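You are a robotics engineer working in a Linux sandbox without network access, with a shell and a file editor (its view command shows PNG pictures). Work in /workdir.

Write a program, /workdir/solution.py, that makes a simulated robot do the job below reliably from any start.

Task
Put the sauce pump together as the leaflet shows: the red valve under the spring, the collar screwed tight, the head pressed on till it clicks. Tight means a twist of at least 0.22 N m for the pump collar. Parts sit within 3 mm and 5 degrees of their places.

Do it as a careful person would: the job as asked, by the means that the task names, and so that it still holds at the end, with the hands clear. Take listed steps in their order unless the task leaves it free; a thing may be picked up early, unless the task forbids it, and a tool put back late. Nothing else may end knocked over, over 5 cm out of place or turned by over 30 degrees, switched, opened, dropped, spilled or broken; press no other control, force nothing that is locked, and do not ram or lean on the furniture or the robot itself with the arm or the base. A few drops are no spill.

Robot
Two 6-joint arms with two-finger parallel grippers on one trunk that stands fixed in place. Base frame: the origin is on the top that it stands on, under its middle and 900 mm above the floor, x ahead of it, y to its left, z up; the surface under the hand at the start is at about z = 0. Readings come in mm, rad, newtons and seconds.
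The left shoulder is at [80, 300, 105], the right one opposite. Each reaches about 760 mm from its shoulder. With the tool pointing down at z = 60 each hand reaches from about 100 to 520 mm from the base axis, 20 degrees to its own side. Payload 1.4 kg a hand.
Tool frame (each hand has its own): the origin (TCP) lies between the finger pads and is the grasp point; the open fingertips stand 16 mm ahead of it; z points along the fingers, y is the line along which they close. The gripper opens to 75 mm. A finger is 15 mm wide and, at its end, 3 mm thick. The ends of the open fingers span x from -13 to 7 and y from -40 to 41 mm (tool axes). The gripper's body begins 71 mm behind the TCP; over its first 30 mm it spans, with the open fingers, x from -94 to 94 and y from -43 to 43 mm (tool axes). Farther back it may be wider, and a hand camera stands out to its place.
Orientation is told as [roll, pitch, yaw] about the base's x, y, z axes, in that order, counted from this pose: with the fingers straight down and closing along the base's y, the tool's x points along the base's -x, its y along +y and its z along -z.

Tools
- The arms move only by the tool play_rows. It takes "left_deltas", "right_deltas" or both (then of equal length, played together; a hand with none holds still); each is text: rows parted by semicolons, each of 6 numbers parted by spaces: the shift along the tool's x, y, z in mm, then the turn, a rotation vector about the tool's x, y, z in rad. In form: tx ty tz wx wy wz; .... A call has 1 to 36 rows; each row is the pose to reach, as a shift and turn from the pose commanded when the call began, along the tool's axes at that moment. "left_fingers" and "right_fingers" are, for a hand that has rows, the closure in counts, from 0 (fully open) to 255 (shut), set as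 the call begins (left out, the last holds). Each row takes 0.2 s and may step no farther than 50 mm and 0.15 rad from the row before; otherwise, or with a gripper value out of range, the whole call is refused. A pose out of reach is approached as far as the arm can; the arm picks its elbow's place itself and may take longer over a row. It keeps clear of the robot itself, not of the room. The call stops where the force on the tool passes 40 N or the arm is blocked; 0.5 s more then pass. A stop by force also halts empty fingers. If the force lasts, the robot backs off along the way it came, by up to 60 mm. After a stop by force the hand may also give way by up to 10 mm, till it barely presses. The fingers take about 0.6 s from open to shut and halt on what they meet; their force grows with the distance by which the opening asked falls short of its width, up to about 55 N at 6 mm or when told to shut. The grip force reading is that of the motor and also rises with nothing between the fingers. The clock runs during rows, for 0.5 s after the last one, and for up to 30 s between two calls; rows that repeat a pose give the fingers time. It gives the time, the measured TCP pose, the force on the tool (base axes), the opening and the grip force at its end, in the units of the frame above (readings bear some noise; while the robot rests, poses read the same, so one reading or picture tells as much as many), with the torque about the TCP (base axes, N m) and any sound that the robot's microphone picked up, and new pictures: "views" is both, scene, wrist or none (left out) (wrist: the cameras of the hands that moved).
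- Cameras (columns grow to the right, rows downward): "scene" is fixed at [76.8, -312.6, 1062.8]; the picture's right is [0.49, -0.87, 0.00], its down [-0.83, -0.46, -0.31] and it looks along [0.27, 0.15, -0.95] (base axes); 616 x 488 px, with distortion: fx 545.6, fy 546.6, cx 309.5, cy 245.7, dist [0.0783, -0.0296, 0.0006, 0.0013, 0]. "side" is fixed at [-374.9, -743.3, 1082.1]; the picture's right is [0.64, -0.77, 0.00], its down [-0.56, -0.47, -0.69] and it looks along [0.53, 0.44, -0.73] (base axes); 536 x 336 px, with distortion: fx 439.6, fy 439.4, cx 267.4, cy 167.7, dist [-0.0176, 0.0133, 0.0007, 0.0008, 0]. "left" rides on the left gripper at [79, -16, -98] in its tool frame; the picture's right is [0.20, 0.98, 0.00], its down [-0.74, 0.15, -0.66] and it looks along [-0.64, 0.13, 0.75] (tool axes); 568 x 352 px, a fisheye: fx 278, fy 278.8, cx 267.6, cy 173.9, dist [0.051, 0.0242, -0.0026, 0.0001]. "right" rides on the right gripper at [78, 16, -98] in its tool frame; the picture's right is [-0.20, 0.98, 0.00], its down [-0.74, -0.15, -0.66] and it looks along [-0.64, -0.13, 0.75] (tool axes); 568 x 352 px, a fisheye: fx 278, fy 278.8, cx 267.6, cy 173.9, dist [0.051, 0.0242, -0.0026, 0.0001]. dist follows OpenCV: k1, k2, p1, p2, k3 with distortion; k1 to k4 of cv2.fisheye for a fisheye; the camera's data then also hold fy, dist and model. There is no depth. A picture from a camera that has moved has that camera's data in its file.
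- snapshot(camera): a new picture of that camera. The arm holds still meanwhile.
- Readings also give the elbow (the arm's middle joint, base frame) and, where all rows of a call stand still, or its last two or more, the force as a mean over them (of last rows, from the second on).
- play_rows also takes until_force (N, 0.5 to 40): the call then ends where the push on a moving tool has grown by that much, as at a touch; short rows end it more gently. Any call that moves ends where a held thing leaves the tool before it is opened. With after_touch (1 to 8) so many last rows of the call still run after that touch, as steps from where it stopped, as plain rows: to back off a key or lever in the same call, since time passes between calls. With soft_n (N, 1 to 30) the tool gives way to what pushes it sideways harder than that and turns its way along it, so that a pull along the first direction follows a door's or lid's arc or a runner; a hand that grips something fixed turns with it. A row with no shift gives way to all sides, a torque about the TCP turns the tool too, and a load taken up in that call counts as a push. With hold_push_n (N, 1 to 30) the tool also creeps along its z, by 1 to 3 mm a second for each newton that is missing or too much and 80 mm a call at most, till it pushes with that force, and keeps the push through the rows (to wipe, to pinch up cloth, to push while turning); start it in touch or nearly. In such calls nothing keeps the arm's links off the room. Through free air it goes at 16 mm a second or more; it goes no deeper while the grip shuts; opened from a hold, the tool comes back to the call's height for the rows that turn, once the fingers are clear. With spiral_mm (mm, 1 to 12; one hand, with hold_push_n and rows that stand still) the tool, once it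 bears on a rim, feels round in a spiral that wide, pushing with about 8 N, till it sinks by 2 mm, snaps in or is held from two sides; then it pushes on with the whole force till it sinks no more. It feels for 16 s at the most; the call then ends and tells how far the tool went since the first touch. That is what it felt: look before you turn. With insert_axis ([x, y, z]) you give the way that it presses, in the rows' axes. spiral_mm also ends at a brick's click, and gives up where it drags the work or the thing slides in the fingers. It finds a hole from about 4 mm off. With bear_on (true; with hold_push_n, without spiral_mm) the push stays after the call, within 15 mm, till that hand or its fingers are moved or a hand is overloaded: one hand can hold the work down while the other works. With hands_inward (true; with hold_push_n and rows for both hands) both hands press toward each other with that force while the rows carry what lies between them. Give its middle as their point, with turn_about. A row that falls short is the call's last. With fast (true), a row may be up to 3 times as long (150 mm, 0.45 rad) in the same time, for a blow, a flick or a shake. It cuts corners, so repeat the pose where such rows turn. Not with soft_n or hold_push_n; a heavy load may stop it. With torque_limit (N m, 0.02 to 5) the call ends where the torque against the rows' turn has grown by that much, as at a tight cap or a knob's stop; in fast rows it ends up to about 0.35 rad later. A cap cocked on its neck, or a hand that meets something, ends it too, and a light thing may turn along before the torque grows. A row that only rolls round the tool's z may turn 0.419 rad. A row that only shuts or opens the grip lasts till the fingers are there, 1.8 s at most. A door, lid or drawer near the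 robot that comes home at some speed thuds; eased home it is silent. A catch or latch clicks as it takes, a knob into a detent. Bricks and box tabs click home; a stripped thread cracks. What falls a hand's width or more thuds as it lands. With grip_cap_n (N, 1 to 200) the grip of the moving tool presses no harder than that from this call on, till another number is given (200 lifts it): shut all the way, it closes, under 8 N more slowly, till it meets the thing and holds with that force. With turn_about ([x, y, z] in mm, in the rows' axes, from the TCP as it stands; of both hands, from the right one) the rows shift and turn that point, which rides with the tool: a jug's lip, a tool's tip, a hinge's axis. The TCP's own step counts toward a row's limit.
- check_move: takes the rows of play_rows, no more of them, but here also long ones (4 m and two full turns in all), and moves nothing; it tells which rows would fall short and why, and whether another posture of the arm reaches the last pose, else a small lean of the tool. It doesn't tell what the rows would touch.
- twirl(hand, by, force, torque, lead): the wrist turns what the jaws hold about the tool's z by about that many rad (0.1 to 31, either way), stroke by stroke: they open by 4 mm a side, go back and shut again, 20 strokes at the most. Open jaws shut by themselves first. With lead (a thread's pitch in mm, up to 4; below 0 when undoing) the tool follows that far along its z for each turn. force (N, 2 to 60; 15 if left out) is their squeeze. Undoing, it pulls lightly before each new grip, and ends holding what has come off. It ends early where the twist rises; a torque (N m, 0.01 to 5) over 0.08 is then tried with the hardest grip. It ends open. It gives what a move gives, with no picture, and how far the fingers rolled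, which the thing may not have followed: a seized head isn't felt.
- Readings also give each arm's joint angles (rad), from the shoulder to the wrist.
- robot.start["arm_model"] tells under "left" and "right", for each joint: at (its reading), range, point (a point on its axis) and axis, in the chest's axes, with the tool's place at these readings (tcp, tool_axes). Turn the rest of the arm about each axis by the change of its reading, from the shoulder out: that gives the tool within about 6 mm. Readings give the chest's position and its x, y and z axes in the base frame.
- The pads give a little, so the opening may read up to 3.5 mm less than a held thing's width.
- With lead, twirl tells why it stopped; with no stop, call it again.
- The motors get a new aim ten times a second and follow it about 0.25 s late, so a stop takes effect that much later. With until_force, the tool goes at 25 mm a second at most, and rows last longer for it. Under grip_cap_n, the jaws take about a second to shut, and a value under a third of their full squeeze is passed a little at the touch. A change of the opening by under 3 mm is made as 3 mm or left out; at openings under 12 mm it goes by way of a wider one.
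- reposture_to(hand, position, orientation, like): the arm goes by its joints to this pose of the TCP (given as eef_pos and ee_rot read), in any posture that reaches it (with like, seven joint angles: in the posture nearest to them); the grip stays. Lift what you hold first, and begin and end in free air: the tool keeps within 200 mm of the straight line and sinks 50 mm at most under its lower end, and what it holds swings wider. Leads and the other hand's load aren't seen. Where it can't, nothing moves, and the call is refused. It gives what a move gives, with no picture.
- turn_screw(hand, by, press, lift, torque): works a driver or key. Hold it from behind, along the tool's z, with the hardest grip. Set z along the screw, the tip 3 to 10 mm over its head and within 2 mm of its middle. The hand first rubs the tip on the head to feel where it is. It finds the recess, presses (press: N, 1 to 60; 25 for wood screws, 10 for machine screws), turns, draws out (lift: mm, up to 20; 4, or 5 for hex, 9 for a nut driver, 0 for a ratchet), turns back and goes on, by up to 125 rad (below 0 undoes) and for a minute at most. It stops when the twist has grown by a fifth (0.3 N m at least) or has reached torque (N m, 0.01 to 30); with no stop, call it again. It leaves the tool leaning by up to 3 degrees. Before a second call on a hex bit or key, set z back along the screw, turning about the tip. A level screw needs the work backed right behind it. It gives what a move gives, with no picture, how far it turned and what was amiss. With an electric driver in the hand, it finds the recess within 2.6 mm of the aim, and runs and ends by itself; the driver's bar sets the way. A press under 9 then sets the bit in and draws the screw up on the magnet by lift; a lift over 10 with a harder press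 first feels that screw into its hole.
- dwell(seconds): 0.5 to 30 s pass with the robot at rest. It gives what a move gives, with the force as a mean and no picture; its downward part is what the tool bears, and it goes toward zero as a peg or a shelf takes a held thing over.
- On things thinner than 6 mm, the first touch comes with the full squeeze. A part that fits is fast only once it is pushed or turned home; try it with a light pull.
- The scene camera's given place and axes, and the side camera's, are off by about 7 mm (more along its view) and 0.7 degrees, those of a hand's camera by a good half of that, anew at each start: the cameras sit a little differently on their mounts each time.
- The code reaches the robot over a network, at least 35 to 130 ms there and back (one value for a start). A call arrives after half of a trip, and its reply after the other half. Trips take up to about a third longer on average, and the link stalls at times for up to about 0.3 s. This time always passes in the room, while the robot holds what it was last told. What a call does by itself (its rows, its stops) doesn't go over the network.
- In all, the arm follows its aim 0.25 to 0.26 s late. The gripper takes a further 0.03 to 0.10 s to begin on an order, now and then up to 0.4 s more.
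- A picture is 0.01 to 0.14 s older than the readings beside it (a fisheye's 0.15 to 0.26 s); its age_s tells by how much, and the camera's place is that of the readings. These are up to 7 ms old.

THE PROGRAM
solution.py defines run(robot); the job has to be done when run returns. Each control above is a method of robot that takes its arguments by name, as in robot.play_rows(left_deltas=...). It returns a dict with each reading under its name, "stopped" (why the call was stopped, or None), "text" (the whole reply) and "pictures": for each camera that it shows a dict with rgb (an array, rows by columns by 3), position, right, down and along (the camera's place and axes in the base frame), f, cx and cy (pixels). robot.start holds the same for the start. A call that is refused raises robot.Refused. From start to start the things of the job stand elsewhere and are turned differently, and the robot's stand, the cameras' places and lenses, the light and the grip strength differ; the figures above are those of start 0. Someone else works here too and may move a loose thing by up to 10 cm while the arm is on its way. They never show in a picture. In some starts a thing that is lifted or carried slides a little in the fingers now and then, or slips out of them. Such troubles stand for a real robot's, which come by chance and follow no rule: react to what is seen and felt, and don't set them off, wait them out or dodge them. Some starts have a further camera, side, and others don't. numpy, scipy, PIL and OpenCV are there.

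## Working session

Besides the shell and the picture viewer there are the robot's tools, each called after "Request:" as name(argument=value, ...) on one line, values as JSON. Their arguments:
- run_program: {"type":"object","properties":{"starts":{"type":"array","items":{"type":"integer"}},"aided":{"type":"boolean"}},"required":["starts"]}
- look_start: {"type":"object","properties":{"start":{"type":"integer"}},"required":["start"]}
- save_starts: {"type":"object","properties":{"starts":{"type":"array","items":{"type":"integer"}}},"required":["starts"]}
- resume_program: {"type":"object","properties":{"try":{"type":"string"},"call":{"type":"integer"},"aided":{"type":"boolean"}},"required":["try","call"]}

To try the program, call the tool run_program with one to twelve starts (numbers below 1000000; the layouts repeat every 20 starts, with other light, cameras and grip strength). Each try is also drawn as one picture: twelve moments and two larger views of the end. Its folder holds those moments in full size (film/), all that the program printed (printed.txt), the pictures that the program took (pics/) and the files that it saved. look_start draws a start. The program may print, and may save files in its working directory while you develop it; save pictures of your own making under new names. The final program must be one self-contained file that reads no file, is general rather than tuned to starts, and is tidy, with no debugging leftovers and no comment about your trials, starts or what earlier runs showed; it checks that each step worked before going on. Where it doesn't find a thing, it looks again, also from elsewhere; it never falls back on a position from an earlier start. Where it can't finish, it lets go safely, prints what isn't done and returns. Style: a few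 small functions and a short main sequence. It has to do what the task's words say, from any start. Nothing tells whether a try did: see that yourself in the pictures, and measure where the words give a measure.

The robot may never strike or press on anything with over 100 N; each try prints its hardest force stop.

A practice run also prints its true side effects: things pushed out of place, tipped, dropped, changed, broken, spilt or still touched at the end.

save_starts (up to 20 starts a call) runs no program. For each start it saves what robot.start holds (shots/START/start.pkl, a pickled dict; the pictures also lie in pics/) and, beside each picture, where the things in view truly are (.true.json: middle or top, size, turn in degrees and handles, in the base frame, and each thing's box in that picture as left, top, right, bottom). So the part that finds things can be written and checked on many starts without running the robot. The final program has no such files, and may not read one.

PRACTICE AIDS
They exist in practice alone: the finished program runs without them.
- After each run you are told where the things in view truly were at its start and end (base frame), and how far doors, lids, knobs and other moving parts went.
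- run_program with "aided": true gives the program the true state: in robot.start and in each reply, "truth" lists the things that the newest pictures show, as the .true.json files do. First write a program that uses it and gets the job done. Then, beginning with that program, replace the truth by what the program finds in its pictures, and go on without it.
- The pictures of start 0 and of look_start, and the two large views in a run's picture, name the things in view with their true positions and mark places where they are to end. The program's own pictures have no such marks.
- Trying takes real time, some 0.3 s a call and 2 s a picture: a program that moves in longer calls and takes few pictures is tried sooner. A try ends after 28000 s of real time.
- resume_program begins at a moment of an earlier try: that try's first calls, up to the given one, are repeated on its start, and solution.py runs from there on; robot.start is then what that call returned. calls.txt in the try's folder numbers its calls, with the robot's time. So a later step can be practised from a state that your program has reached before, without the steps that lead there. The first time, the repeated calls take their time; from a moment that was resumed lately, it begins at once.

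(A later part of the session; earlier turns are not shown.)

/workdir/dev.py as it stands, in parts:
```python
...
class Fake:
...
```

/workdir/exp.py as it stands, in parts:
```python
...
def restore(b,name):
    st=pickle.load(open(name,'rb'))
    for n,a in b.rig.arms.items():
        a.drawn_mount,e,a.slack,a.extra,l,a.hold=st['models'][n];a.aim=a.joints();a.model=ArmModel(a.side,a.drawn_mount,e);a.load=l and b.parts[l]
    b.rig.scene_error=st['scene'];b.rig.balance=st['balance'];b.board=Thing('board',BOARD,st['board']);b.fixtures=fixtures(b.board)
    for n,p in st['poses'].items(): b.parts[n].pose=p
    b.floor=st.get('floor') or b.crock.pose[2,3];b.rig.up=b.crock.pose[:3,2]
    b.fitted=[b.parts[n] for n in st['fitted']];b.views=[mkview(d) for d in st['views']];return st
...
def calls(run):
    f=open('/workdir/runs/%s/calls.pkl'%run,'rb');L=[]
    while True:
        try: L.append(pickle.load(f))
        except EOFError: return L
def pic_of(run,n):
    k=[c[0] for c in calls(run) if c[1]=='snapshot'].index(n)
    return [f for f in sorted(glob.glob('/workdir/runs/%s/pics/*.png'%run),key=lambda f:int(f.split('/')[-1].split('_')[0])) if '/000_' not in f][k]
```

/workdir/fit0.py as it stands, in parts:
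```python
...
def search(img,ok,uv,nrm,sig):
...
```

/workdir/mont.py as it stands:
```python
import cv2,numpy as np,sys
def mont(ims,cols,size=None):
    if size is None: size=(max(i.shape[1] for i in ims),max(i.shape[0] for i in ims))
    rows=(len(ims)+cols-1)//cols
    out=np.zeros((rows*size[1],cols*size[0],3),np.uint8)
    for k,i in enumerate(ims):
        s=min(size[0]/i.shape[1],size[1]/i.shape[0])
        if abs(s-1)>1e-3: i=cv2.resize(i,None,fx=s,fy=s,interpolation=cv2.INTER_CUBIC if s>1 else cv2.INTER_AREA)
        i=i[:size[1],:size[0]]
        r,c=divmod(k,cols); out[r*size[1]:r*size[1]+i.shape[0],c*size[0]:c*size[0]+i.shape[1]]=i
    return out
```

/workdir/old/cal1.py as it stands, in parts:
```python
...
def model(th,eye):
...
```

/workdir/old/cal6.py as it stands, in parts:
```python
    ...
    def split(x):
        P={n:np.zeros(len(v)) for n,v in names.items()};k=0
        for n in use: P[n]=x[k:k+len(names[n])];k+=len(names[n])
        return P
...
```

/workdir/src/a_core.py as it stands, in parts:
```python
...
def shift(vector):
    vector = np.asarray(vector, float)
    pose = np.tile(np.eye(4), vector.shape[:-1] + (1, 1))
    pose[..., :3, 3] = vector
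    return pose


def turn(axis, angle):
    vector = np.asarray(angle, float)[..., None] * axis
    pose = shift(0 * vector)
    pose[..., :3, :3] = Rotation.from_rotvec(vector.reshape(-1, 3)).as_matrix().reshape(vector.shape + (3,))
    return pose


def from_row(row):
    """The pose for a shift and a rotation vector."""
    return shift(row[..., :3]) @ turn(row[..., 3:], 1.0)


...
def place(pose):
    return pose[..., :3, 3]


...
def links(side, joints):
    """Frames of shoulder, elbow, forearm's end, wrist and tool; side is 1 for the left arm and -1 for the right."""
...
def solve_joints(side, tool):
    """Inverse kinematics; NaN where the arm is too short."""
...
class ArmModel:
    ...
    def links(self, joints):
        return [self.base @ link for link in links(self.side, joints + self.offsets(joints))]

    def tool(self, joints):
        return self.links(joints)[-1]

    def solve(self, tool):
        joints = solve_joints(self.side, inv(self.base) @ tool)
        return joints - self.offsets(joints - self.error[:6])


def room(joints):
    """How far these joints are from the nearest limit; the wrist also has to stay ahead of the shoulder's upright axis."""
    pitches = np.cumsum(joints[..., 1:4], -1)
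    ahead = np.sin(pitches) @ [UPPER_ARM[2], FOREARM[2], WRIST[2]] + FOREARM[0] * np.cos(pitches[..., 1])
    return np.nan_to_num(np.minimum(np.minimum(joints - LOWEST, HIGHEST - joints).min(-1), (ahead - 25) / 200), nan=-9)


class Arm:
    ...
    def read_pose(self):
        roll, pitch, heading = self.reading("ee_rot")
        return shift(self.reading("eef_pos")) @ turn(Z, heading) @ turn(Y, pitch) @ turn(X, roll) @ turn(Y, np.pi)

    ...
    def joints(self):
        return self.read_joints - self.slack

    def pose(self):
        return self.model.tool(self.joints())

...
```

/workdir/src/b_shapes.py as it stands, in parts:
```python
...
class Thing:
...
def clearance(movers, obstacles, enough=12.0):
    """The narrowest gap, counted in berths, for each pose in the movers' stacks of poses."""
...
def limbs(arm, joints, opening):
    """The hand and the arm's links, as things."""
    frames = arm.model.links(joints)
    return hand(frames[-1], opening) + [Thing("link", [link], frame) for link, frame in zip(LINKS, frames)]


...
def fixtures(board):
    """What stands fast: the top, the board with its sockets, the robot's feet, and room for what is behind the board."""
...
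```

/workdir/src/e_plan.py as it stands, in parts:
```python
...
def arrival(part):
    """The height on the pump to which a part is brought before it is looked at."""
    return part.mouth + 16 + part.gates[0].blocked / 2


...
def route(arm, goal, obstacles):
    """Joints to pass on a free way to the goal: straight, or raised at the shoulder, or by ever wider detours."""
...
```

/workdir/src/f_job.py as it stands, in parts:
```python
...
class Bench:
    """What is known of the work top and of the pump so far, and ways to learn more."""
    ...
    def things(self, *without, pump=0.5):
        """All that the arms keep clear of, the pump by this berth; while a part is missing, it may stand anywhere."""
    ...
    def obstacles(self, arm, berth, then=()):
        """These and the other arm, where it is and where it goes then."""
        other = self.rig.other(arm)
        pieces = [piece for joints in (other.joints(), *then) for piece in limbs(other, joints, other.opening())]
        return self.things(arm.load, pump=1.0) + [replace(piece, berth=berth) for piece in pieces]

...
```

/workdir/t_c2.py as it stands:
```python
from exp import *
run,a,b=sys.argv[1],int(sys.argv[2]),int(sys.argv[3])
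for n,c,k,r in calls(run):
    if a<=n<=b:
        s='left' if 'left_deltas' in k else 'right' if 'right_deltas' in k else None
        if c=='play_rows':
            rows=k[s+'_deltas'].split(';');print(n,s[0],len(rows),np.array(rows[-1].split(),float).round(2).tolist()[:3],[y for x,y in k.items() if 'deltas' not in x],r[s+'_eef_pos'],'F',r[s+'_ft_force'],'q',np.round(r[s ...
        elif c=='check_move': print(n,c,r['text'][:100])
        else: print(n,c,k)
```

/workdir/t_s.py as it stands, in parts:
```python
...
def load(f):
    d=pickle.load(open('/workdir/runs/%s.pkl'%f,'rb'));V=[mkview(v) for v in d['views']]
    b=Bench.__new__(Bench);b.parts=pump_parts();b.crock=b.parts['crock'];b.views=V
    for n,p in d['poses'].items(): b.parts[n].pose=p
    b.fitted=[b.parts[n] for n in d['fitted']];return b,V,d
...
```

```bash
cd /workdir && cat lg.sh; ./lg.sh 047_start184 290 720 | cut -c1-200 | head -120
```

```text
#!/bin/bash
# lg.sh run from to
awk -v a=$2 -v b=$3 '$1>=a && $1<=b' runs/$1*/log.txt | grep -v "${4:-find \|refit\|shares\|located\|arrive\|twist\|NOT ALL}" | sed 's/  */ /g; s/\. / /g; s/\.\]/]/g; s/\[ /[/g' | cut -c1-170
 293 lower f13 left 0.3 maxF 15 [-0.8 0.7 -1.1] off [1.5 -1.8]
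 295 sight barrel 0.02/0.49 0.07/0.47 at [-0.8 -0.8 -6.8] t0.3 dp [0 0 0] dt [1 -2.7 0.1] TRUE [1 0 123] t1 dy-143 L [0 0 94] t0 dy0
 295 ENTER True
 303 lower f16 left 4.3 maxF 20 [-1.7 0.6 -1.9] off [1 0.6]
 305 MOUNT spring cpu 100 t 574 mem 287
 305 BRING
 305 plan spring True right score 14.53 lean 25 h 42 end t0 [432 -297 35] t0 y90 err [-0.4 -0.7 0.4] T t0 y152
 311 approach right spring 0.57 [-1.2 -0.8 -0.3]
 314 closed 19.00 20.00
 320 watch d249 down 19 off-y 1
 322 sight barrel 0.42/0.50 at [-2.7 0.9 20.9] t1.4 dp [2.7 1.3 1.4] dt [0.3 1.3 0.4] TRUE [2 -2 150] t0 dy-132 
 326 sight barrel 0.43/0.53 at [-1.1 -0 16.9] t0.2 dp [0.5 0.1 0.6] dt [-0 0.5 -0.1] TRUE [1 -1 145] t1 dy-133 
 329 sight barrel 0.43/0.52 at [-0.2 0.2 16.2] t0.4 dp [0.5 -0.1 0.2] dt [0.2 -1 -0.2] TRUE [0 -1 144] t1 dy-132 
 338 lower f15 left 10.0 maxF 15 [-0.7 -1.4 1.7] off [4.4 2.3]
 340 sight barrel 0.42/0.51 at [-1.9 -2 -0 ] t0.2 dp [-1.9 -1 -0.5] dt [-0.3 0.2 -0.5] TRUE [2 0 129] t7 dy-130 L [0 0 94] t0 dy0
 340 ENTER False
 345 sight barrel 0.44/0.52 at [-1.7 1.7 3.7] t1.7 dp [-1.3 -0.6 0.1] dt [-0.6 0.9 0.4] TRUE [2 -2 132] t7 dy-132 
 349 sight barrel 0.44/0.51 at [0.7 -1 3.8] t0.6 dp [-0.1 -0.1 0.2] dt [0.2 -0.4 -0.2] TRUE [0 0 133] t6 dy-130 
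 352 sight barrel 0.43/0.52 at [-0.6 0.2 4.8] t0.7 dp [0 -0.4 0.1] dt [-0.4 0.1 0.3] TRUE [1 -1 134] t6 dy-131 
 365 lower f17 left 4.6 maxF 19 [-1.2 0 -1.3] off [13.4 3.1]
 367 sight barrel 0.25/0.51 0.35/0.51 at [-5.3 -3.8 -2.9] t2.3 dp [-6.5 -2.7 2.7] dt [1.2 -0.7 0.3] TRUE [7 1 125] t18 dy-117 L [0 0 94] t0 dy0
 367 ENTER False
 372 sight barrel 0.33/0.51 at [0.3 -1 2.7] t1.3 dp [-1.1 -0.2 -1.4] dt [-0.8 0.9 0.1] TRUE [2 1 132] t16 dy-118 
 386 lower f19 left 2.3 maxF 20 [0.5 -0.8 2.3] off [7.7 1.9]
 388 sight barrel 0.29/0.49 0.31/0.49 at [-6.1 -5.6 -8.1] t1.5 dp [-1.3 -0.6 -0.6] dt [-0.3 0.4 -0.2] TRUE [7 1 123] t20 dy-116 L [0 0 94] t0 dy0
 388 ENTER True
 398 lower f29 left 20.9 maxF 32 [-5.4 -0.4 8.4] off [7.4 0.4]
 400 wiggle (2.5, 14.5) [0.2 0.2 -0.1] [-4.8 -0.5 8 ]
 407 lower f29 left 20.6 maxF 34 [-3.5 -1 10.3] off [9.1 1.8]
 410 wiggle (2.5, 14.5) [0.7 -0.8 1.7] [-3.7 0.9 8.7]
 417 lower f29 left 20.7 maxF 30 [-4.8 -0.7 7.6] off [11.2 1.8]
 419 PUSH_AGAIN
 425 approach right spring 0.30 [0.6 -1.1 0.5]
 429 TROUBLE the fingers did not close on the part as they should
 429 FREE_HANDS
 433 SURVEY
 470 LID 0.50/0.61 [-0.9 -3.6 95.2] t1.5 y0.5 TRUE [1 0 94] t0 dy0 stand ] t0 y-118 err [-0.3 -3.3 2.3] T t0 y-117
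 470 pump [279 -209 66] t0 y-117 err [2.2 -0.6 3.5] T t0 y-117
 470 PUSH_AGAIN
 473 approach right spring 0.36 [0.2 0.5 0.7]
 478 TROUBLE the fingers did not close on the part as they should
 478 FREE_HANDS
 482 SURVEY
 519 LID 0.49/0.57 [-1.3 -2.8 95.5] t1.6 y0.3 TRUE [1 0 94] t0 dy0 stand ] t0 y-117 err [-0.7 -2.9 2.3] T t0 y-117
 519 pump [279 -209 66] t0 y-117 err [1.7 -1 3.8] T t0 y-117
 519 PUSH_AGAIN
 522 TROUBLE the spring is not where it was
 522 FREE_HANDS
 524 SURVEY
 561 LID 0.50/0.62 [-0.6 -3.2 95.6] t1.5 y0.9 TRUE [1 0 94] t0 dy0 stand ] t0 y-118 err [-0.1 -2.8 2.3] T t0 y-117
 561 pump [279 -208 66] t0 y-117 err [1.9 -0.3 3.9] T t0 y-117
 561 PUSH_AGAIN
 564 TROUBLE the spring is not where it was
 564 FREE_HANDS
 566 SURVEY
 604 LID 0.48/0.58 [-1.3 -3.2 95.4] t1.5 y0.2 TRUE [1 0 94] t0 dy0 stand ] t0 y-117 err [-0.6 -3.3 2.3] T t0 y-117
 604 pump [279 -209 66] t0 y-117 err [2 -1 3.6] T t0 y-117
 604 PUSH_AGAIN
 607 approach right spring 0.17 [-1.4 3.1 -2.6]
 610 TROUBLE the fingers did not close on the part as they should
 610 FREE_HANDS
 614 SURVEY
 651 LID 0.48/0.57 [-0.9 -2.6 95.8] t1.6 y0.9 TRUE [1 0 94] t0 dy0 stand ] t0 y-118 err [-0.6 -2.4 2.3] T t0 y-117
 651 pump [278 -208 66] t0 y-117 err [1.5 -0.5 4.1] T t0 y-117
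 651 PUSH_AGAIN
 654 TROUBLE the spring is not where it was
 654 FREE_HANDS
 656 SURVEY
 694 LID 0.49/0.49 [-0.7 -1 95.6] t1.5 y1.4 TRUE [1 0 94] t0 dy0 stand ] t0 y-118 err [0.6 -1 2.3] T t0 y-117
 694 pump [279 -208 66] t0 y-117 err [1.6 -0.4 3.9] T t0 y-117
 694 PUSH_AGAIN
 702 TROUBLE the spring is not where it was
 702 FREE_HANDS
 702 OOPS ['File "solution 7 run', 'g_work 404 mount', 'g_work 392 persist'] KeyboardInterrupt: too many troubles
 705 END lid [1 0 94] t0 dy0; barrel [-1 0 35] t4 dy-74; valve [1 0 108] t17 dy-137; spring [96 -27 -14] t90 dy-146; plunger [129 -48 0] t0 dy28; collar [147 137 -0] t0 d
```

```bash
cd /workdir && python - <<'EOF'
import cv2,glob
from mont import mont
f=sorted(glob.glob('runs/047_start184/s0[34]*_spring.jpg'));print([x[-16:-11] for x in f])
ims=[cv2.imread(x) for x in f if x[-15:-11] in('0329','0340','0352','0367','0372','0388')]
cv2.imwrite('v/x.jpg',mont(ims,2))
EOF
python t_c2.py 047_start184 329 340 | cut -c1-220
```

```text
['s0322', 's0326', 's0329', 's0340', 's0345', 's0349', 's0352', 's0367', 's0372', 's0388']
329 snapshot {'camera': 'left'}
330 r 10 [1.2, -0.19, 6.57] [30] [270.8, -214.1, 196.7] F [-2.8, 1.4, 6.0] q [0.39, -0.28, 0.0, 1.78, 1.3, 1.6, 0.06] 19.0 
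331 r 2 [-2.66, 2.18, 4.52] [30] [270.2, -214.0, 193.8] F [-2.3, -0.6, 9.1] q [0.39, -0.31, 0.0, 1.81, 1.26, 1.58, 0.04] 19.0 
332 r 2 [4.86, 0.03, 0.12] [30] [270.5, -213.8, 192.4] F [-3.0, -0.1, 8.2] q [0.39, -0.3, 0.0, 1.81, 1.27, 1.58, 0.04] 19.0 
333 r 2 [2.43, -0.1, 1.74] [30] [270.6, -214.0, 190.5] F [-3.6, -0.3, 7.4] q [0.39, -0.3, 0.0, 1.82, 1.26, 1.58, 0.04] 19.0 
334 r 2 [-0.85, -0.2, 3.65] [30] [269.9, -213.5, 187.6] F [-1.3, -1.2, 12.6] q [0.39, -0.32, 0.0, 1.84, 1.24, 1.58, 0.04] 19.0 
335 r 2 [0.8, -0.12, 1.85] [30] [272.7, -212.5, 186.5] F [-1.2, 0.3, 13.1] q [0.39, -0.33, 0.0, 1.86, 1.22, 1.57, 0.04] 19.0 
336 r 2 [3.17, -0.03, -0.18] [30] [273.1, -212.6, 185.7] F [-2.2, -0.6, 11.9] q [0.39, -0.32, 0.0, 1.86, 1.22, 1.58, 0.04] 19.0 
337 r 2 [1.7, -0.07, 0.99] [30] [273.4, -212.7, 185.5] F [-2.5, -0.4, 15.2] q [0.39, -0.32, 0.0, 1.86, 1.21, 1.58, 0.04] 19.0 
338 r 2 [-12.76, 0.41, -3.24] [] [274.1, -212.0, 186.7] F [-0.7, -1.4, 1.7] q [0.39, -0.33, 0.0, 1.86, 1.21, 1.57, 0.03] 19.0 
339 snapshot {'camera': 'right'}
340 snapshot {'camera': 'left'}
```

View /workdir/v/x.jpg

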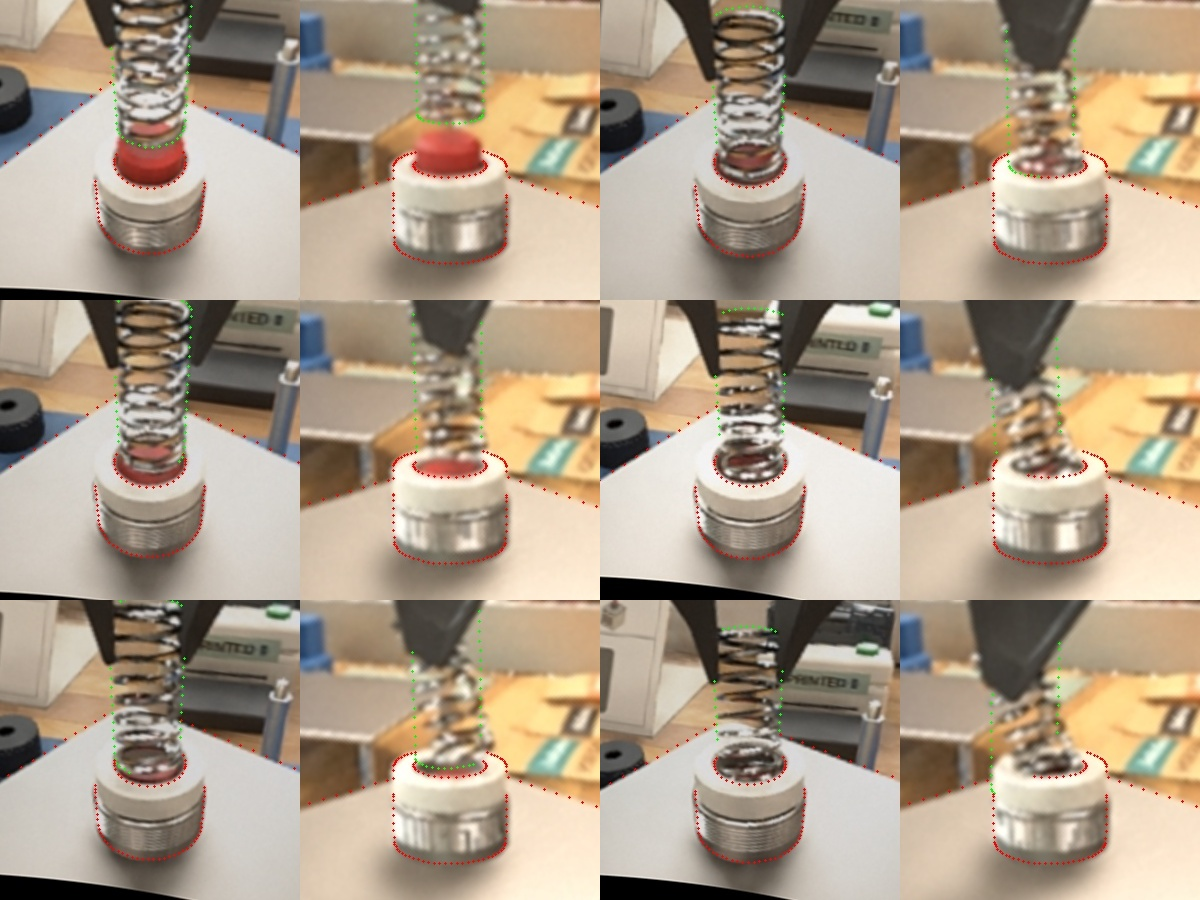

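```bash
cd /workdir && cat > t_drift.py <<'EOF'
import re,glob,sys,numpy as np
for part in sys.argv[1:]:
  print('==',part)
  for f in sorted(glob.glob('runs/04[67]*/log.txt')):
    cur=None;out=[];t0=None
    for l in open(f):
        m=re.search(r'MOUNT (\w+)',l)
        if m: cur=m[1]
        if cur!=part: continue
        m=re.search(r'lower f(\d+) left (\S+) maxF (\d+).*off \[(.*)\]',l)
        if m and int(m[1])>5: out.append('f%s l%.0f F%s d%.0f'%(m[1],float(m[2]),m[3],np.linalg.norm([float(x) for x in m[4].split()])))
        m=re.search(r'sight .* t([\d.]+) .*TRUE \[.*?\] t(\d+).* L ',l)
        if m: out.append('t%.0f/%d'%(float(m[1]),min(int(m[2]),180-int(m[2]))))
        m=re.search(r'ENTER (\w)',l)
        if m: out.append(m[1]+';')
        m=re.search(r'plan .*lean (\d+) h (\d+)',l)
        if m and 'True' in l: out.append('[L%s h%s]'%(m[1],m[2]))
        if 'PUSH_AGAIN' in l: out.append('PA')
        if 'wiggle' in l: out.append('w')
    print(f[14:17],' '.join(out)[:330])
EOF
python t_drift.py spring plunger
```

```text
== spring
160 [L35 h42] f15 l12 F20 d2 t1/1 f29 l11 F29 d7 t3/0 F; f17 l12 F17 d4 t1/1 F; f19 l16 F19 d9 t1/3 F; f21 l11 F21 d2 t1/5 F; f21 l12 F22 d3 t0/5 F; f21 l12 F24 d2 t0/6 F; f21 l11 F22 d4 t0/7 f29 l11 F33 d3 t2/7 F; f21 l-2 F13 d1 t1/5 T; f29 l3 F20 d3
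161 [L45 h42] f15 l12 F19 d4 t1/1 F; f17 l10 F17 d0 t0/2 F; f19 l-3 F10 d0 t1/2 T; f29 l5 F24 d3
162 [L55 h42] f15 l-1 F10 d2 t2/1 T; f29 l3 F24 d3
165 [L55 h42] f15 l38 F17 d22 t6/4 F; f17 l14 F19 d14 t2/1 F; f19 l2 F14 d3 t0/1 T; f29 l4 F20 d3
171 [L35 h42] f15 l-0 F2 d1 t0/0 T; f29 l-0 F1 d3
174 [L35 h42] f15 l16 F17 d5 t1/1 F; f17 l-2 F15 d1 t1/1 T; f29 l5 F26 d3
175 [L25 h42] f15 l-1 F10 d2 t1/0 T; f29 l6 F30 d3
177 [L55 h42] [L55 h42] [L55 h42] f15 l12 F17 d1 t2/3 F; f17 l-1 F10 d2 t1/4 T; f29 l6 F29 d3
178 [L35 h42] f15 l15 F18 d7 t2/4 F; f17 l-2 F11 d4 t0/2 T; f29 l4 F24 d1
179 [L55 h42] f15 l10 F17 d6 t3/2 F; f17 l8 F17 d1 t2/3 F; f19 l12 F18 d2 t4/2 F; f21 l-2 F15 d0 t2/0 T; f29 l4 F30 d4 PA PA f29 l3 F30 d1 PA f29 l4 F29 d4 [L55 h42] f15 l12 F15 d2 t1/4 F; f17 l-0 F1 d1 t1/2 T; f29 l4 F25 d4 PA f29 l4 F30 d2 PA f29 l4 F30 d1 PA f29 l4 F29 d1 [L55 h42] f15 l10 F15 d4 t4/4 F; f17 l5 F19 d1 t3/5 T; f29
183 [L55 h42] [L45 h42] f15 l11 F16 d4 t1/5 F; f17 l12 F17 d6 t1/2 F; f19 l0 F15 d1 t1/3 T; f29 l4 F20 d1
184 [L25 h42] f15 l10 F15 d5 t0/7 F; f17 l5 F19 d14 t2/18 F; f19 l2 F20 d8 t2/20 T; f29 l21 F32 d7 w f29 l21 F34 d9 w f29 l21 F30 d11 PA PA PA PA PA PA PA
186 [L25 h42] f15 l13 F15 d3 t1/0 F; f17 l10 F19 d2 t0/1 F; f19 l11 F21 d1 t0/2 f29 l-2 F10 d3 t1/2 T; f29 l7 F30 d2
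187 [L35 h42] f15 l11 F15 d3 t1/1 F; f17 l-2 F15 d3 t1/1 T; f29 l4 F32 d2
188 [L25 h42] f15 l12 F16 d0 t0/1 f29 l-3 F12 d2 t0/1 T; f29 l6 F30 d1
189 [L25 h42] f15 l11 F17 d2 t1/1 f29 l0 F23 d12 t2/12 T; f29 l19 F31 d1 w f29 l18 F32 d1 w f29 l17 F30 d1 PA f29 l13 F32 d4 w f29 l8 F30 d5
190 [L25 h42] f15 l-2 F9 d2 t0/1 T; f29 l5 F30 d1
192 
193 [L25 h42] f15 l-0 F14 d2 t1/2 T; f29 l4 F31 d1
196 [L25 h42] f15 l-1 F15 d1 t0/1 T; f29 l6 F30 d2 PA f29 l6 F32 d2
== plunger
160 [L25 h58] f25 l-4 F21 d3 t1/1 T; f33 l14 F34 d2 PA
161 [L25 h58] f25 l-3 F21 d1 t1/1 T; f33 l13 F34 d1
162 [L25 h58] f25 l-2 F20 d2 t0/0 T; f33 l13 F35 d1
165 [L35 h58] f25 l10 F31 d3 t0/0 F; f27 l-1 F26 d3 t2/2 T; f33 l14 F36 d4
171 [L55 h58] f25 l-0 F1 d1 t0/1 T; f33 l-3 F1 d4
174 [L25 h58] f25 l-2 F21 d1 t0/0 T; f33 l13 F36 d2
175 [L35 h58] f25 l-3 F19 d1 t1/1 T; f33 l13 F36 d2
177 [L35 h58] f25 l1 F23 d2 t1/1 T; f33 l14 F35 d4
178 [L25 h58] f25 l-1 F22 d1 t1/1 T; f33 l13 F36 d1
179 
183 [L25 h58] f25 l-3 F22 d1 t0/1 T; f33 l13 F33 d0
184 
186 [L25 h58] f25 l-2 F20 d1 t0/0 T; f33 l14 F34 d2
187 [L35 h58] f25 l14 F29 d13 t2/1 F; f27 l-1 F21 d3 t1/0 T; f33 l14 F34 d3
188 [L25 h58] f25 l-2 F21 d1 t0/1 T; f33 l13 F36 d0
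189 [L25 h58] f25 l-3 F23 d1 t1/2 T; f33 l13 F39 d2
190 [L25 h58] f25 l-2 F22 d2 t1/1 T; f33 l13 F34 d2
192 
193 [L25 h58] f25 l-4 F20 d1 t1/1 T; f33 l15 F35 d1
196 [L25 h58] f25 l-1 F22 d1 t1/2 T; f33 l13 F37 d1
```

```bash
cd /workdir && awk '/MOUNT head/{p=1} p' runs/047_start189/log.txt | sed 's/  */ /g' | cut -c1-190 | head -50; echo; awk '/MOUNT lid/{p=1} p' runs/047_start192/log.txt | grep -v "find \|refit\|shares\|located\|arrive" | sed 's/  */ /g' | cut -c1-230 | head -60
```

```text
 839 MOUNT head cpu 176 t 1418 mem 397
 839 BRING
 839 plan head False right score 39.17 lean 25 h 14 end t0 [ 218. -277. 25.] t0 y-146 err [-1.2 -1.1 1.3] T t0 y-146
 845 approach right head 0.59 [1. 3.6 2. ]
 848 closed 33.00 34.00
 849 SET_DOWN
 859 lower f5 left 12.1 maxF 17 [-3.6 2.6 10.5] off [-1.4 -0.8]
 867 find head [([252.0, -314.0], 0.38)]
 867 located head [ 275. -319. 29.] t4 y78 err [-2.7 -1.3 4.8] T t0 y78
 867 BRING
 867 plan head True right score 16.97 lean 35 h 14 end t0 [ 275. -319. 29.] t4 y78 err [-2.7 -1.3 4.8] T t0 y78
 870 approach right head 0.24 [ 1.6 -0.3 0.9]
 876 closed 33.10 34.00
 877 STOP stopped in row 7 (right hand): the held thing left the tool; the commanded pose is now the measured one
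 877 TROUBLE the head slipped out of the fingers
 877 FREE_HANDS
 881 SURVEY
 913 find crock [([283.0, -124.0], 0.25), ([156.0, 242.0], 0.03), ([186.0, -432.0], 0.03)]
 924 LID 0.49/0.51 [ 1.3 -1.1 95. ] t1.7 y-0.6 TRUE [ 0. -1. 94.] t0 dy0 stand . 64.] t0 y99 err [1.8 0.6 2.1] T t0 y98
 924 pump [ 285. -124. 65.] t0 y98 err [ 3.3 -0.3 3.1] T t0 y98
 924 find head [([253.0, -316.0], 0.43)]
 924 find head []
 924 located head [ 276. -322. 25.] t0 y76 err [0.4 1.1 1. ] T t0 y76
 924 BRING
 924 plan head True left score 17.39 lean 45 h 14 end t0 [ 276. -322. 25.] t0 y76 err [0.4 1.1 1. ] T t0 y76
 932 approach left head 0.40 [ 1.2 -2.4 2.2]
 935 closed 33.10 34.00
 936 TROUBLE the left arm has no free way
 936 FREE_HANDS
 937 TROUBLE a place is out of the left arm's reach
 937 FREE_HANDS
 938 TROUBLE a place is out of the left arm's reach
 938 FREE_HANDS
 939 TROUBLE a place is out of the left arm's reach
 939 FREE_HANDS
 940 TROUBLE a place is out of the left arm's reach
 940 FREE_HANDS
 941 TROUBLE a place is out of the left arm's reach
 941 FREE_HANDS
 941 OOPS ['File "solution 7 run', 'g_work 404 mount', 'g_work 392 persist'] KeyboardInterrupt: too many troubles
 944 END lid [ 0. -1. 94.] t0 dy0; barrel [ 0. -1. 34.] t0 dy-128; valve [ 0. -1. 40.] t0 dy-52; spring [ 1. 0. 56.] t0 dy-33; plunger [ 1. -1. 102.] t1 dy134; collar [ 0. -1. 108.] t0 dy-39

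 74 MOUNT lid cpu 45 t 189 mem 246
 74 BRING
 74 plan lid True left score 16.14 lean 35 h 25 end t10 [275. 109. 28.] t0 y158 err [0.2 0.7 3. ] T t0 y-22
 81 approach left lid 0.45 [0.3 0.4 0. ]
 84 closed 34.80 36.00
 87 TROUBLE the right arm has no free way
 88 NOT ALLOWED right right hand would fall short: row 2, 3, 4, 5, 6, 7, 8, 9, 10, 11, 12, 13, 14, 15, 16, 17, 18, 19, 20, 21, 22, 23, 24, 25 (row 2: the arm would meet the other arm; short by
 88 TROUBLE the other hand cannot watch the pump
 88 FREE_HANDS
 90 SET_DOWN
 101 lower f5 left 5.6 maxF 14 [-2.1 1.6 1.3] off [0.9 0. ]
 104 SURVEY
 133 BRING
 133 plan lid True right score 18.43 lean 15 h 23 end t9 [275. 109. 28.] t1 y159 err [-1. 1.3 3. ] T t0 y-21
 137 approach right lid 0.64 [ 3. -0.7 0.2]
 142 closed 34.80 36.00
 148 watch d292 down 8 off-y 59
 150 sight crock 0.42/0.54 at [-2. -2.1 16.2] t0.7 y90.1 dp [-0.2 0.8 2.8] dt [ 0.1 0.4 -0.1] TRUE [-18. -3. 115.] t10 dy1 
 154 sight crock 0.41/0.43 at [ 1.6 -0.9 3.7] t0.6 y90.2 dp [0.1 0.4 0. ] dt [-0.3 0.8 -0.1] TRUE [-12. -1. 103.] t11 dy1 
 157 sight crock 0.39/0.45 at [-0.4 -0.3 4.1] t1.0 y89.7 dp [-0.1 0.1 0.2] dt [ 0.8 -0.3 0.1] TRUE [-13. -1. 103.] t11 dy2 
 161 lower f7 left 0.4 maxF 1 [-0.8 0.2 1.2] off [-1.1 -0.1]
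 163 sight crock 0.40/0.47 at [-1.7 0.9 -6. ] t0.9 y87.5 dp [ 0.1 0.2 -0.3] dt [ 2.5 -0.9 0.5] TRUE [-10. 0. 95.] t10 dy0 L [-10. 0. 95.] t10 dy0
 163 ENTER True
 166 lower f8 left 11.2 maxF 10 [ 0.8 -0.2 -0.2] off [-2.4 0.5]
 171 watch d221 down 32 off-y 59
 173 INSPECT 0.51/0.40 [-0.4 0.6 91.2] t0.9 y88.6 TRUE [-11. 0. 93.] t11 dy0 L [-11. 0. 93.] t11 dy0 crock 65.] t9 y87 err [1.3 1. 5.4] T t11 y86
 173 MOUNT barrel cpu 63 t 359 mem 246
 173 BRING
 173 plan barrel True right score 13.72 lean 25 h 95 end t9 [321. -33. 62.] t0 y90 err [-0.3 0.5 2.4] T t0 y81
 180 approach right barrel 0.57 [2. 0.1 0.4]
 185 closed 33.30 35.00
 189 NOT ALLOWED left right hand would fall short: row 24 (row 24: the arm would meet the robot's body; short by 11.0 mm and 0.0 rad; another posture of the arm reaches the last pose)
 190 NOT ALLOWED left right hand would fall short: row 23 (row 23: the arm would meet the robot's body; short by 12.0 mm and 0.0 rad; another posture of the arm reaches the last pose)
 191 NOT ALLOWED left right hand would fall short: row 25 (row 25: the arm would meet the robot's body; short by 10.0 mm and 0.0 rad; another posture of the arm reaches the last pose)
 192 NOT ALLOWED left right hand would fall short: row 19 (row 19: the arm would meet the robot's body; short by 9.0 mm and 0.0 rad; another posture of the arm reaches the last pose)
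 193 NOT ALLOWED left right hand would fall short: row 17 (row 17: the arm would meet the robot's body; short by 10.0 mm and 0.0 rad; another posture of the arm reaches the last pose)
 193 TROUBLE the other hand cannot watch the pump
 193 FREE_HANDS
 196 SET_DOWN
 208 lower f5 left 6.6 maxF 6 [0.4 2.1 1.3] off [-2.9 -0.5]
 210 SURVEY
 248 LID 0.55/0.51 [-1.3 1.7 94.5] t0.6 y0.7 TRUE [-11. 0. 93.] t11 dy0 stand 64.] t9 y85 err [ 1.4 -1.4 4.1] T t11 y86
 248 pump [ 191. -205. 64.] t9 y86 err [0.1 0.4 4.4] T t11 y86
 248 BRING
 248 plan barrel True right score 17.43 lean 25 h 95 end t9 [320. -35. 63.] t1 y90 err [ 0.9 -0.1 2.5] T t0 y80
 251 approach right barrel 0.65 [ 0.8 0.9 -1. ]
 255 closed 33.30 35.00
 259 NOT ALLOWED left right hand would fall short: row 24 (row 24: the arm would meet the robot's body; short by 11.0 mm and 0.0 rad; another posture of the arm reaches the last pose)
 260 NOT ALLOWED left right hand would fall short: row 23 (row 23: the arm would meet the robot's body; short by 12.0 mm and 0.0 rad; another posture of the arm reaches the last pose)
 261 NOT ALLOWED left right hand would fall short: row 25 (row 25: the arm would meet the robot's body; short by 11.0 mm and 0.0 rad; another posture of the arm reaches the last pose)
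 262 NOT ALLOWED left right hand would fall short: row 19 (row 19: the arm would meet the robot's body; short by 9.0 mm and 0.0 rad; another posture of the arm reaches the last pose)
 263 NOT ALLOWED left right hand would fall short: row 17 (row 17: the arm would meet the robot's body; short by 11.0 mm and 0.0 rad; another posture of the arm reaches the last pose)
 263 TROUBLE the other hand cannot watch the pump
 263 FREE_HANDS
 266 SET_DOWN
 278 lower f5 left 6.2 maxF 7 [0.6 1.1 1.7] off [-0.8 -1.5]
 280 SURVEY
 318 LID 0.55/0.49 [-1. 1.2 94. ] t0.6 y-0.0 TRUE [-11. 0. 93.] t11 dy0 stand 64.] t9 y86 err [ 1.4 -0.6 4.3] T t11 y86
 318 pump [ 192. -204. 64.] t9 y86 err [0.6 0.6 4.2] T t11 y86
 318 BRING
```

```bash
cd /workdir && cat t_l.py t_c2.py | head -40; cat > t_x5.py <<'EOF'
from exp import *
def live(run,dumpf,n):
    """bench as at dump, with the readings of call n"""
    C=calls(run);r=[c[3] for c in C if c[0]<=n and 'left_eef_pos' in c[3]][-1]
    start=dict(r,pictures=pickle.load(open('shots/0/start.pkl','rb'))['pictures']);b=Bench(Fake(start));st=restore(b,'runs/%s/%s'%(run,dumpf));return b,st
if __name__=='__main__':
    b,st=live('047_start189','l0924_head.pkl',936);h=b.parts['head'];a=b.arms[0]
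    b2,st2=live('047_start189','l0924_head.pkl',935)
    h.pose=shift([276,-322,25])@turn(Z,(76-90)*DEG)@shift([-24,0,-11.6]);a.hold=inv(b2.arms[0].pose())@h.pose;a.load=h;h.pose=a.pose()@a.hold
    print(a.joints(),room(a.joints()),place(a.pose()),b.arms[1].joints())
    goal=a.model.solve(b.crock.pose@shift(arrival(h)*Z)@inv(a.hold));print(goal,room(goal))
    for berth in BERTHS[:2]:
      O=b.obstacles(a,berth)
      for q in (a.joints(),goal,*[a.joints()-k*np.eye(6)[1] for k in(.06,.12,.24,.36)]):
        print(sorted((round(float(clearance([l],[o],30.)[0]),1),l.name+str(i),o.name) for i,l in enumerate(limbs(a,q[None],33)+[h.at(a.model.tool(q[None])@a.hold)]) for o in O)[:3])
      try: print(route(a,goal,O))
      except Trouble as e: print(e)
EOF
python t_x5.py
```

```text
# replay a locate dump: python t_l.py 045_start150/l0158_head
from exp import *
def bench_from(f):
    st=pickle.load(open('runs/%s.pkl'%f,'rb'));b=Bench.__new__(Bench);b.parts=pump_parts();b.crock=b.parts['crock'];b.board=Thing('board',BOARD,st['board'])
    for n,p in st['poses'].items(): b.parts[n].pose=p
    b.fitted=[b.parts[n] for n in st['fitted']];b.views=[mkview(d) for d in st['views']];S.spy=type('A',(),dict(truth=st['truth'],last={},n=0));return b,st
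def show(b,p,pose,n=8,half=55):
    cov=b.covers(p);V=best_views(b.views,place(pose@shift(p.middle)),cov,n)
    return [overlay(v,[p.at(pose)],centre(p,pose),half,300,cov+[b.board]) for v in V]
if __name__=='__main__':
    b,st=bench_from(sys.argv[1]);name=sys.argv[1].split('_')[-1].replace('ring',' ring');p=b.parts[name];p.pose=None;t0=time.time()
    F=find(b.views,p,b.board,90,b.covers())
    for q,s in F[:3]: print(round(s,2),vs(p,q))
    print(time.time()-t0,tr(p,F[0][0]))
    cv2.imwrite('v/a.jpg',mont(show(b,p,F[0][0]),4))
from exp import *
run,a,b=sys.argv[1],int(sys.argv[2]),int(sys.argv[3])
for n,c,k,r in calls(run):
    if a<=n<=b:
        s='left' if 'left_deltas' in k else 'right' if 'right_deltas' in k else None
        if c=='play_rows':
            rows=k[s+'_deltas'].split(';');print(n,s[0],len(rows),np.array(rows[-1].split(),float).round(2).tolist()[:3],[y for x,y in k.items() if 'deltas' not in x],r[s+'_eef_pos'],'F',r[s+'_ft_force'],'q',np.round(r[s+'_joint angles'],2).tolist(),r[s+'_opening'],(r['stopped'] or '')[:70])
        elif c=='check_move': print(n,c,r['text'][:100])
        else: print(n,c,k)
[1.31 1.05 0.61 0.67 1.74 0.3 ] 0.013488011389707677 [ 251.02 -311.93   67.21] [-1.58 -0.19  1.55  1.36  1.58  0.01]
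[1.18 0.35 1.05 1.   1.92 0.51] 0.4510261707048603
[(19.6, 'body3', 'lid'), (20.6, 'body3', 'crock'), (23.6, 'palm2', 'lid')]
[(16.0, 'head7', 'plunger'), (22.6, 'finger1', 'plunger'), (23.6, 'finger0', 'plunger')]
[(19.4, 'body3', 'lid'), (20.4, 'body3', 'crock'), (24.4, 'body3', 'link')]
[(19.6, 'body3', 'lid'), (20.7, 'body3', 'crock'), (25.0, 'body3', 'link')]
[(25.4, 'body3', 'link'), (28.7, 'link6', 'link'), (30.0, 'body3', 'barrel')]
[(27.3, 'body3', 'link'), (28.8, 'link6', 'link'), (30.0, 'body3', 'barrel')]
the left arm has no free way
[(19.6, 'body3', 'lid'), (20.6, 'body3', 'crock'), (23.6, 'palm2', 'lid')]
[(16.0, 'head7', 'plunger'), (22.6, 'finger1', 'plunger'), (23.6, 'finger0', 'plunger')]
[(19.4, 'body3', 'lid'), (19.8, 'body3', 'link'), (20.4, 'body3', 'crock')]
[(19.6, 'body3', 'lid'), (20.3, 'body3', 'link'), (20.7, 'body3', 'crock')]
[(20.6, 'body3', 'link'), (22.9, 'link6', 'link'), (30.0, 'body3', 'barrel')]
[(22.2, 'body3', 'link'), (22.5, 'link6', 'link'), (26.9, 'palm2', 'link')]
the left arm has no free way
```

```bash
cd /workdir && grep -h "NOT ALLOWED" runs/04[5-7]*/log.txt | sed 's/.*(row [0-9]*: //; s/;.*//; s/.*NOT ALLOWED//' | sort | uniq -c | sort -rn | head; grep -c "robot's body" runs/04[5-7]*/log.txt | grep -v ":0"; grep -h "STOP" runs/047*/log.txt | sed 's/^ *[0-9]* *//; s/[0-9.]\+/N/g' | cut -c1-150 | sort | uniq -c | sort -rn
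```

```text
     89 joint 4 at its end (1 is at the shoulder)
     50 the arm would meet the robot's body
     42 joint 6 at its end (1 is at the shoulder)
     20 the arm would meet the other arm
     16 joint 4, 6 at its end (1 is at the shoulder)
     15 the arm can't take that pose from this posture
      7 the arm is stretched
runs/046_start177/log.txt:20
runs/047_start192/log.txt:30
      7 STOP stopped in row N (right hand): the torque grew by the amount asked; the commanded pose is now the measured one
      3 STOP stopped in row N (left hand): the torque grew by the amount asked; the commanded pose is now the measured one
      2 STOP stopped in row N (right hand): the held thing left the tool; the commanded pose is now the measured one
      2 STOP stopped in row N (left hand): the arm was blocked (forearm on something outside); the commanded pose is now the measured one
      1 STOP stopped in row N (left hand): the held thing left the tool; the commanded pose is now the measured one
```

```bash
cd /workdir && grep -n -B6 -A8 "forearm on" runs/047*/log.txt | sed 's/runs.047_start//; s/.log.txt-[0-9]*-//; s/  */ /g' | cut -c1-170 | head -50; grep "robot's body" runs/046_start177/log.txt | cut -c1-120 | awk 'NR%5==1'
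```

```text
183 305 lower f5 left 7.6 maxF 5 [0.8 1.1 4. ] off [-1. 0.4]
183 321 find spring [([362.0, 90.0], 0.44), ([362.0, 90.0], 0.44), ([213.0, -137.0], 0.24)]
183 321 located spring [378. 106. 22.] t90 y-37 err [1.4 0.7 0.6] T t90 y-46
183 321 BRING
183 321 plan spring True left score 12.56 lean 55 h 42 end t0 [378. 106. 22.] t90 y-37 err [1.4 0.7 0.6] T t90 y-46
183 328 approach left spring 0.54 [-2. -1.9 -1.6]
183/log.txt:112: 330 STOP stopped in row 5 (left hand): the arm was blocked (forearm on something outside); the commanded pose is now the measured one
183/log.txt:113: 331 STOP stopped in row 2 (left hand): the arm was blocked (forearm on something outside); the commanded pose is now the measured one
183 332 TROUBLE something is in the fingers' way
183 332 FREE_HANDS
183 336 SURVEY
183 366 find crock [([345.0, -123.0], 0.3)]
183 377 LID 0.44/0.49 [ 1.9 1.2 96.1] t1.0 y1.2 TRUE [ 0. 0. 94.] t0 dy0 stand 63.] t0 y-20 err [1.7 0.9 0.8] T t0 y-19
183 377 pump [ 346. -123. 65.] t0 y-19 err [ 2.2 -1.3 2.9] T t0 y-19
183 377 refit plunger 0.23
183 377 refit collar 0.37
 169    NOT ALLOWED left left hand would fall short: row 18, 19 (row 18: the arm would meet the robot's body; short by 6
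 541    NOT ALLOWED left left hand would fall short: row 11, 12, 13, 14 (row 11: the arm would meet the robot's body; sh
 588    NOT ALLOWED left left hand would fall short: row 23, 24, 25 (row 23: the arm would meet the robot's body; short 
 636    NOT ALLOWED left left hand would fall short: row 23, 24, 25 (row 23: the arm would meet the robot's body; short 
```

```bash
cd /workdir && cat > t_x6.py <<'EOF'
from t_x5 import *
def near(b,a,q,op,O,n=4): return sorted((round(float(clearance([l],[o],40.)[0]*o.berth),1),l.name+str(i),o.name) for i,l in enumerate(limbs(a,q[None],op)) for o in O)[:n]
b,st=live('047_start183','l0321_spring.pkl',330);a=b.arms[0];print(a.joints(),place(a.pose()),a.pose()[:3,2]);print(near(b,a,a.joints(),35,b.things(b.parts['spring']),6))
print([place(f).round() for f in a.model.links(a.joints())],place(b.board.pose))
print([ (t['name'],t['centre'],t['size']) for t in st['truth'].values() if isinstance(t,dict) and abs(t['centre'][1]-250)<200])
print(pic_of('047_start183',328))
# self collisions
for run in ('047_start192','046_start177'):
    C=calls(run);seen=set();last=None
    for n,c,k,r in C:
        if 'left_eef_pos' in r: last=r
        if c=='check_move' and "robot's body" in r['text']:
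            import re
            m=re.search(r'(\w+) hand would fall short: row (\d+).*short by ([\d.]+)',r['text']);h,row=m[1],int(m[2])
            start=dict(last,pictures=pickle.load(open('shots/0/start.pkl','rb'))['pictures']);rig=Rig(Fake(start));a=rig.arms[h]
            R=np.array([x.split() for x in k[h+'_deltas'].split(';')],float);T=a.read_pose()@from_row(R[row-1]);q=solve_joints(a.side,T)
            key=tuple(np.round(q,1))
            if key in seen: continue
            seen.add(key);L=limbs(a,q[None],35);F=[l.at(l.pose[0]) for l in L];feet=fixtures(Thing('b',BOARD,np.eye(4)))[-1]
            print(run,n,h,row,len(R),'short',m[3],q,place(T).round(),'room %.2f'%room(q),'hand-upper %.0f'%clearance(L[:4],[F[4]],99.)[0],'hand-fore %.0f'%clearance(L[:4],[F[5]],99.)[0],'wrist-upper %.0f'%clearance(L[6:],[F[4]],99.)[0],'feet',[round(clearance([l],[feet],99.)[0]) for l in L])
EOF
python t_x6.py
```

```text
[ 1.02  0.49  1.78  0.9   2.2  -1.31] [363.06  75.94  39.24] [ 0.46  0.36 -0.82]
[(10.6, 'palm2', 'board'), (11.7, 'finger1', 'board'), (12.0, 'body3', 'board'), (12.0, 'body3', 'top'), (12.0, 'finger0', 'board'), (12.0, 'finger0', 'top')]
[array([ 79., 284., 105.]), array([146., 177., 337.]), array([265., -14., 223.]), array([262.,  -9., 150.]), array([363.,  76.,  39.])] [ 334.97 -120.59   -0.  ]
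[('return spring', [377.0, 105.0, 21.0], [20.0, 20.0, 46.0]), ('roasted bean jar', [410.0, 250.0, 50.0], [80.0, 80.0, 100.0]), ('cup of grounds', [370.0, 380.0, 33.0], [60.0, 57.0, 65.0]), ('probe thermometer', [249.0, 343.0, 9.0], [215.0, 32.0, 18.0]), ('sauce pump leaflet', [652.0, 91.0, 133.0], [420.0, 193.0, 265.0])]
/workdir/runs/047_start183/pics/370_left.png
047_start192 189 right 24 25 short 11.0 [ 0.71 -0.87  2.37  1.11  1.53 -0.29] [ 174. -210.  125.] room 0.25 hand-upper 83 hand-fore 4 wrist-upper 99 feet [48, 62, 24, -10, 48, 99, 98]
047_start192 259 right 24 25 short 11.0 [ 0.75 -0.88  2.37  1.1   1.56 -0.26] [ 172. -209.  124.] room 0.25 hand-upper 84 hand-fore 5 wrist-upper 99 feet [48, 61, 23, -11, 48, 99, 97]
046_start177 169 left 18 19 short 6.0 [ 0.17 -0.75  2.42  1.33  1.32 -1.56] [182. 281.  91.] room 0.20 hand-upper 76 hand-fore -3 wrist-upper 81 feet [78, 29, 12, 27, 48, 99, 80]
046_start177 541 left 11 22 short 3.0 [ 0.77 -0.4   2.26  1.4   2.11  0.06] [189. 290. 125.] room 0.13 hand-upper 9 hand-fore -10 wrist-upper 97 feet [64, 46, 26, 30, 74, 99, 99]
046_start177 588 left 23 25 short 12.0 [ 1.43 -0.29  2.66  1.14  2.45 -1.05] [223. 238.  93.] room 0.39 hand-upper 44 hand-fore -2 wrist-upper 73 feet [95, 53, 26, 28, 85, 65, 32]
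046_start177 636 left 23 25 short 9.0 [ 1.41 -0.31  2.65  1.15  2.45 -1.08] [225. 238.  95.] room 0.39 hand-upper 60 hand-fore -3 wrist-upper 74 feet [96, 54, 27, 28, 83, 68, 33]
```

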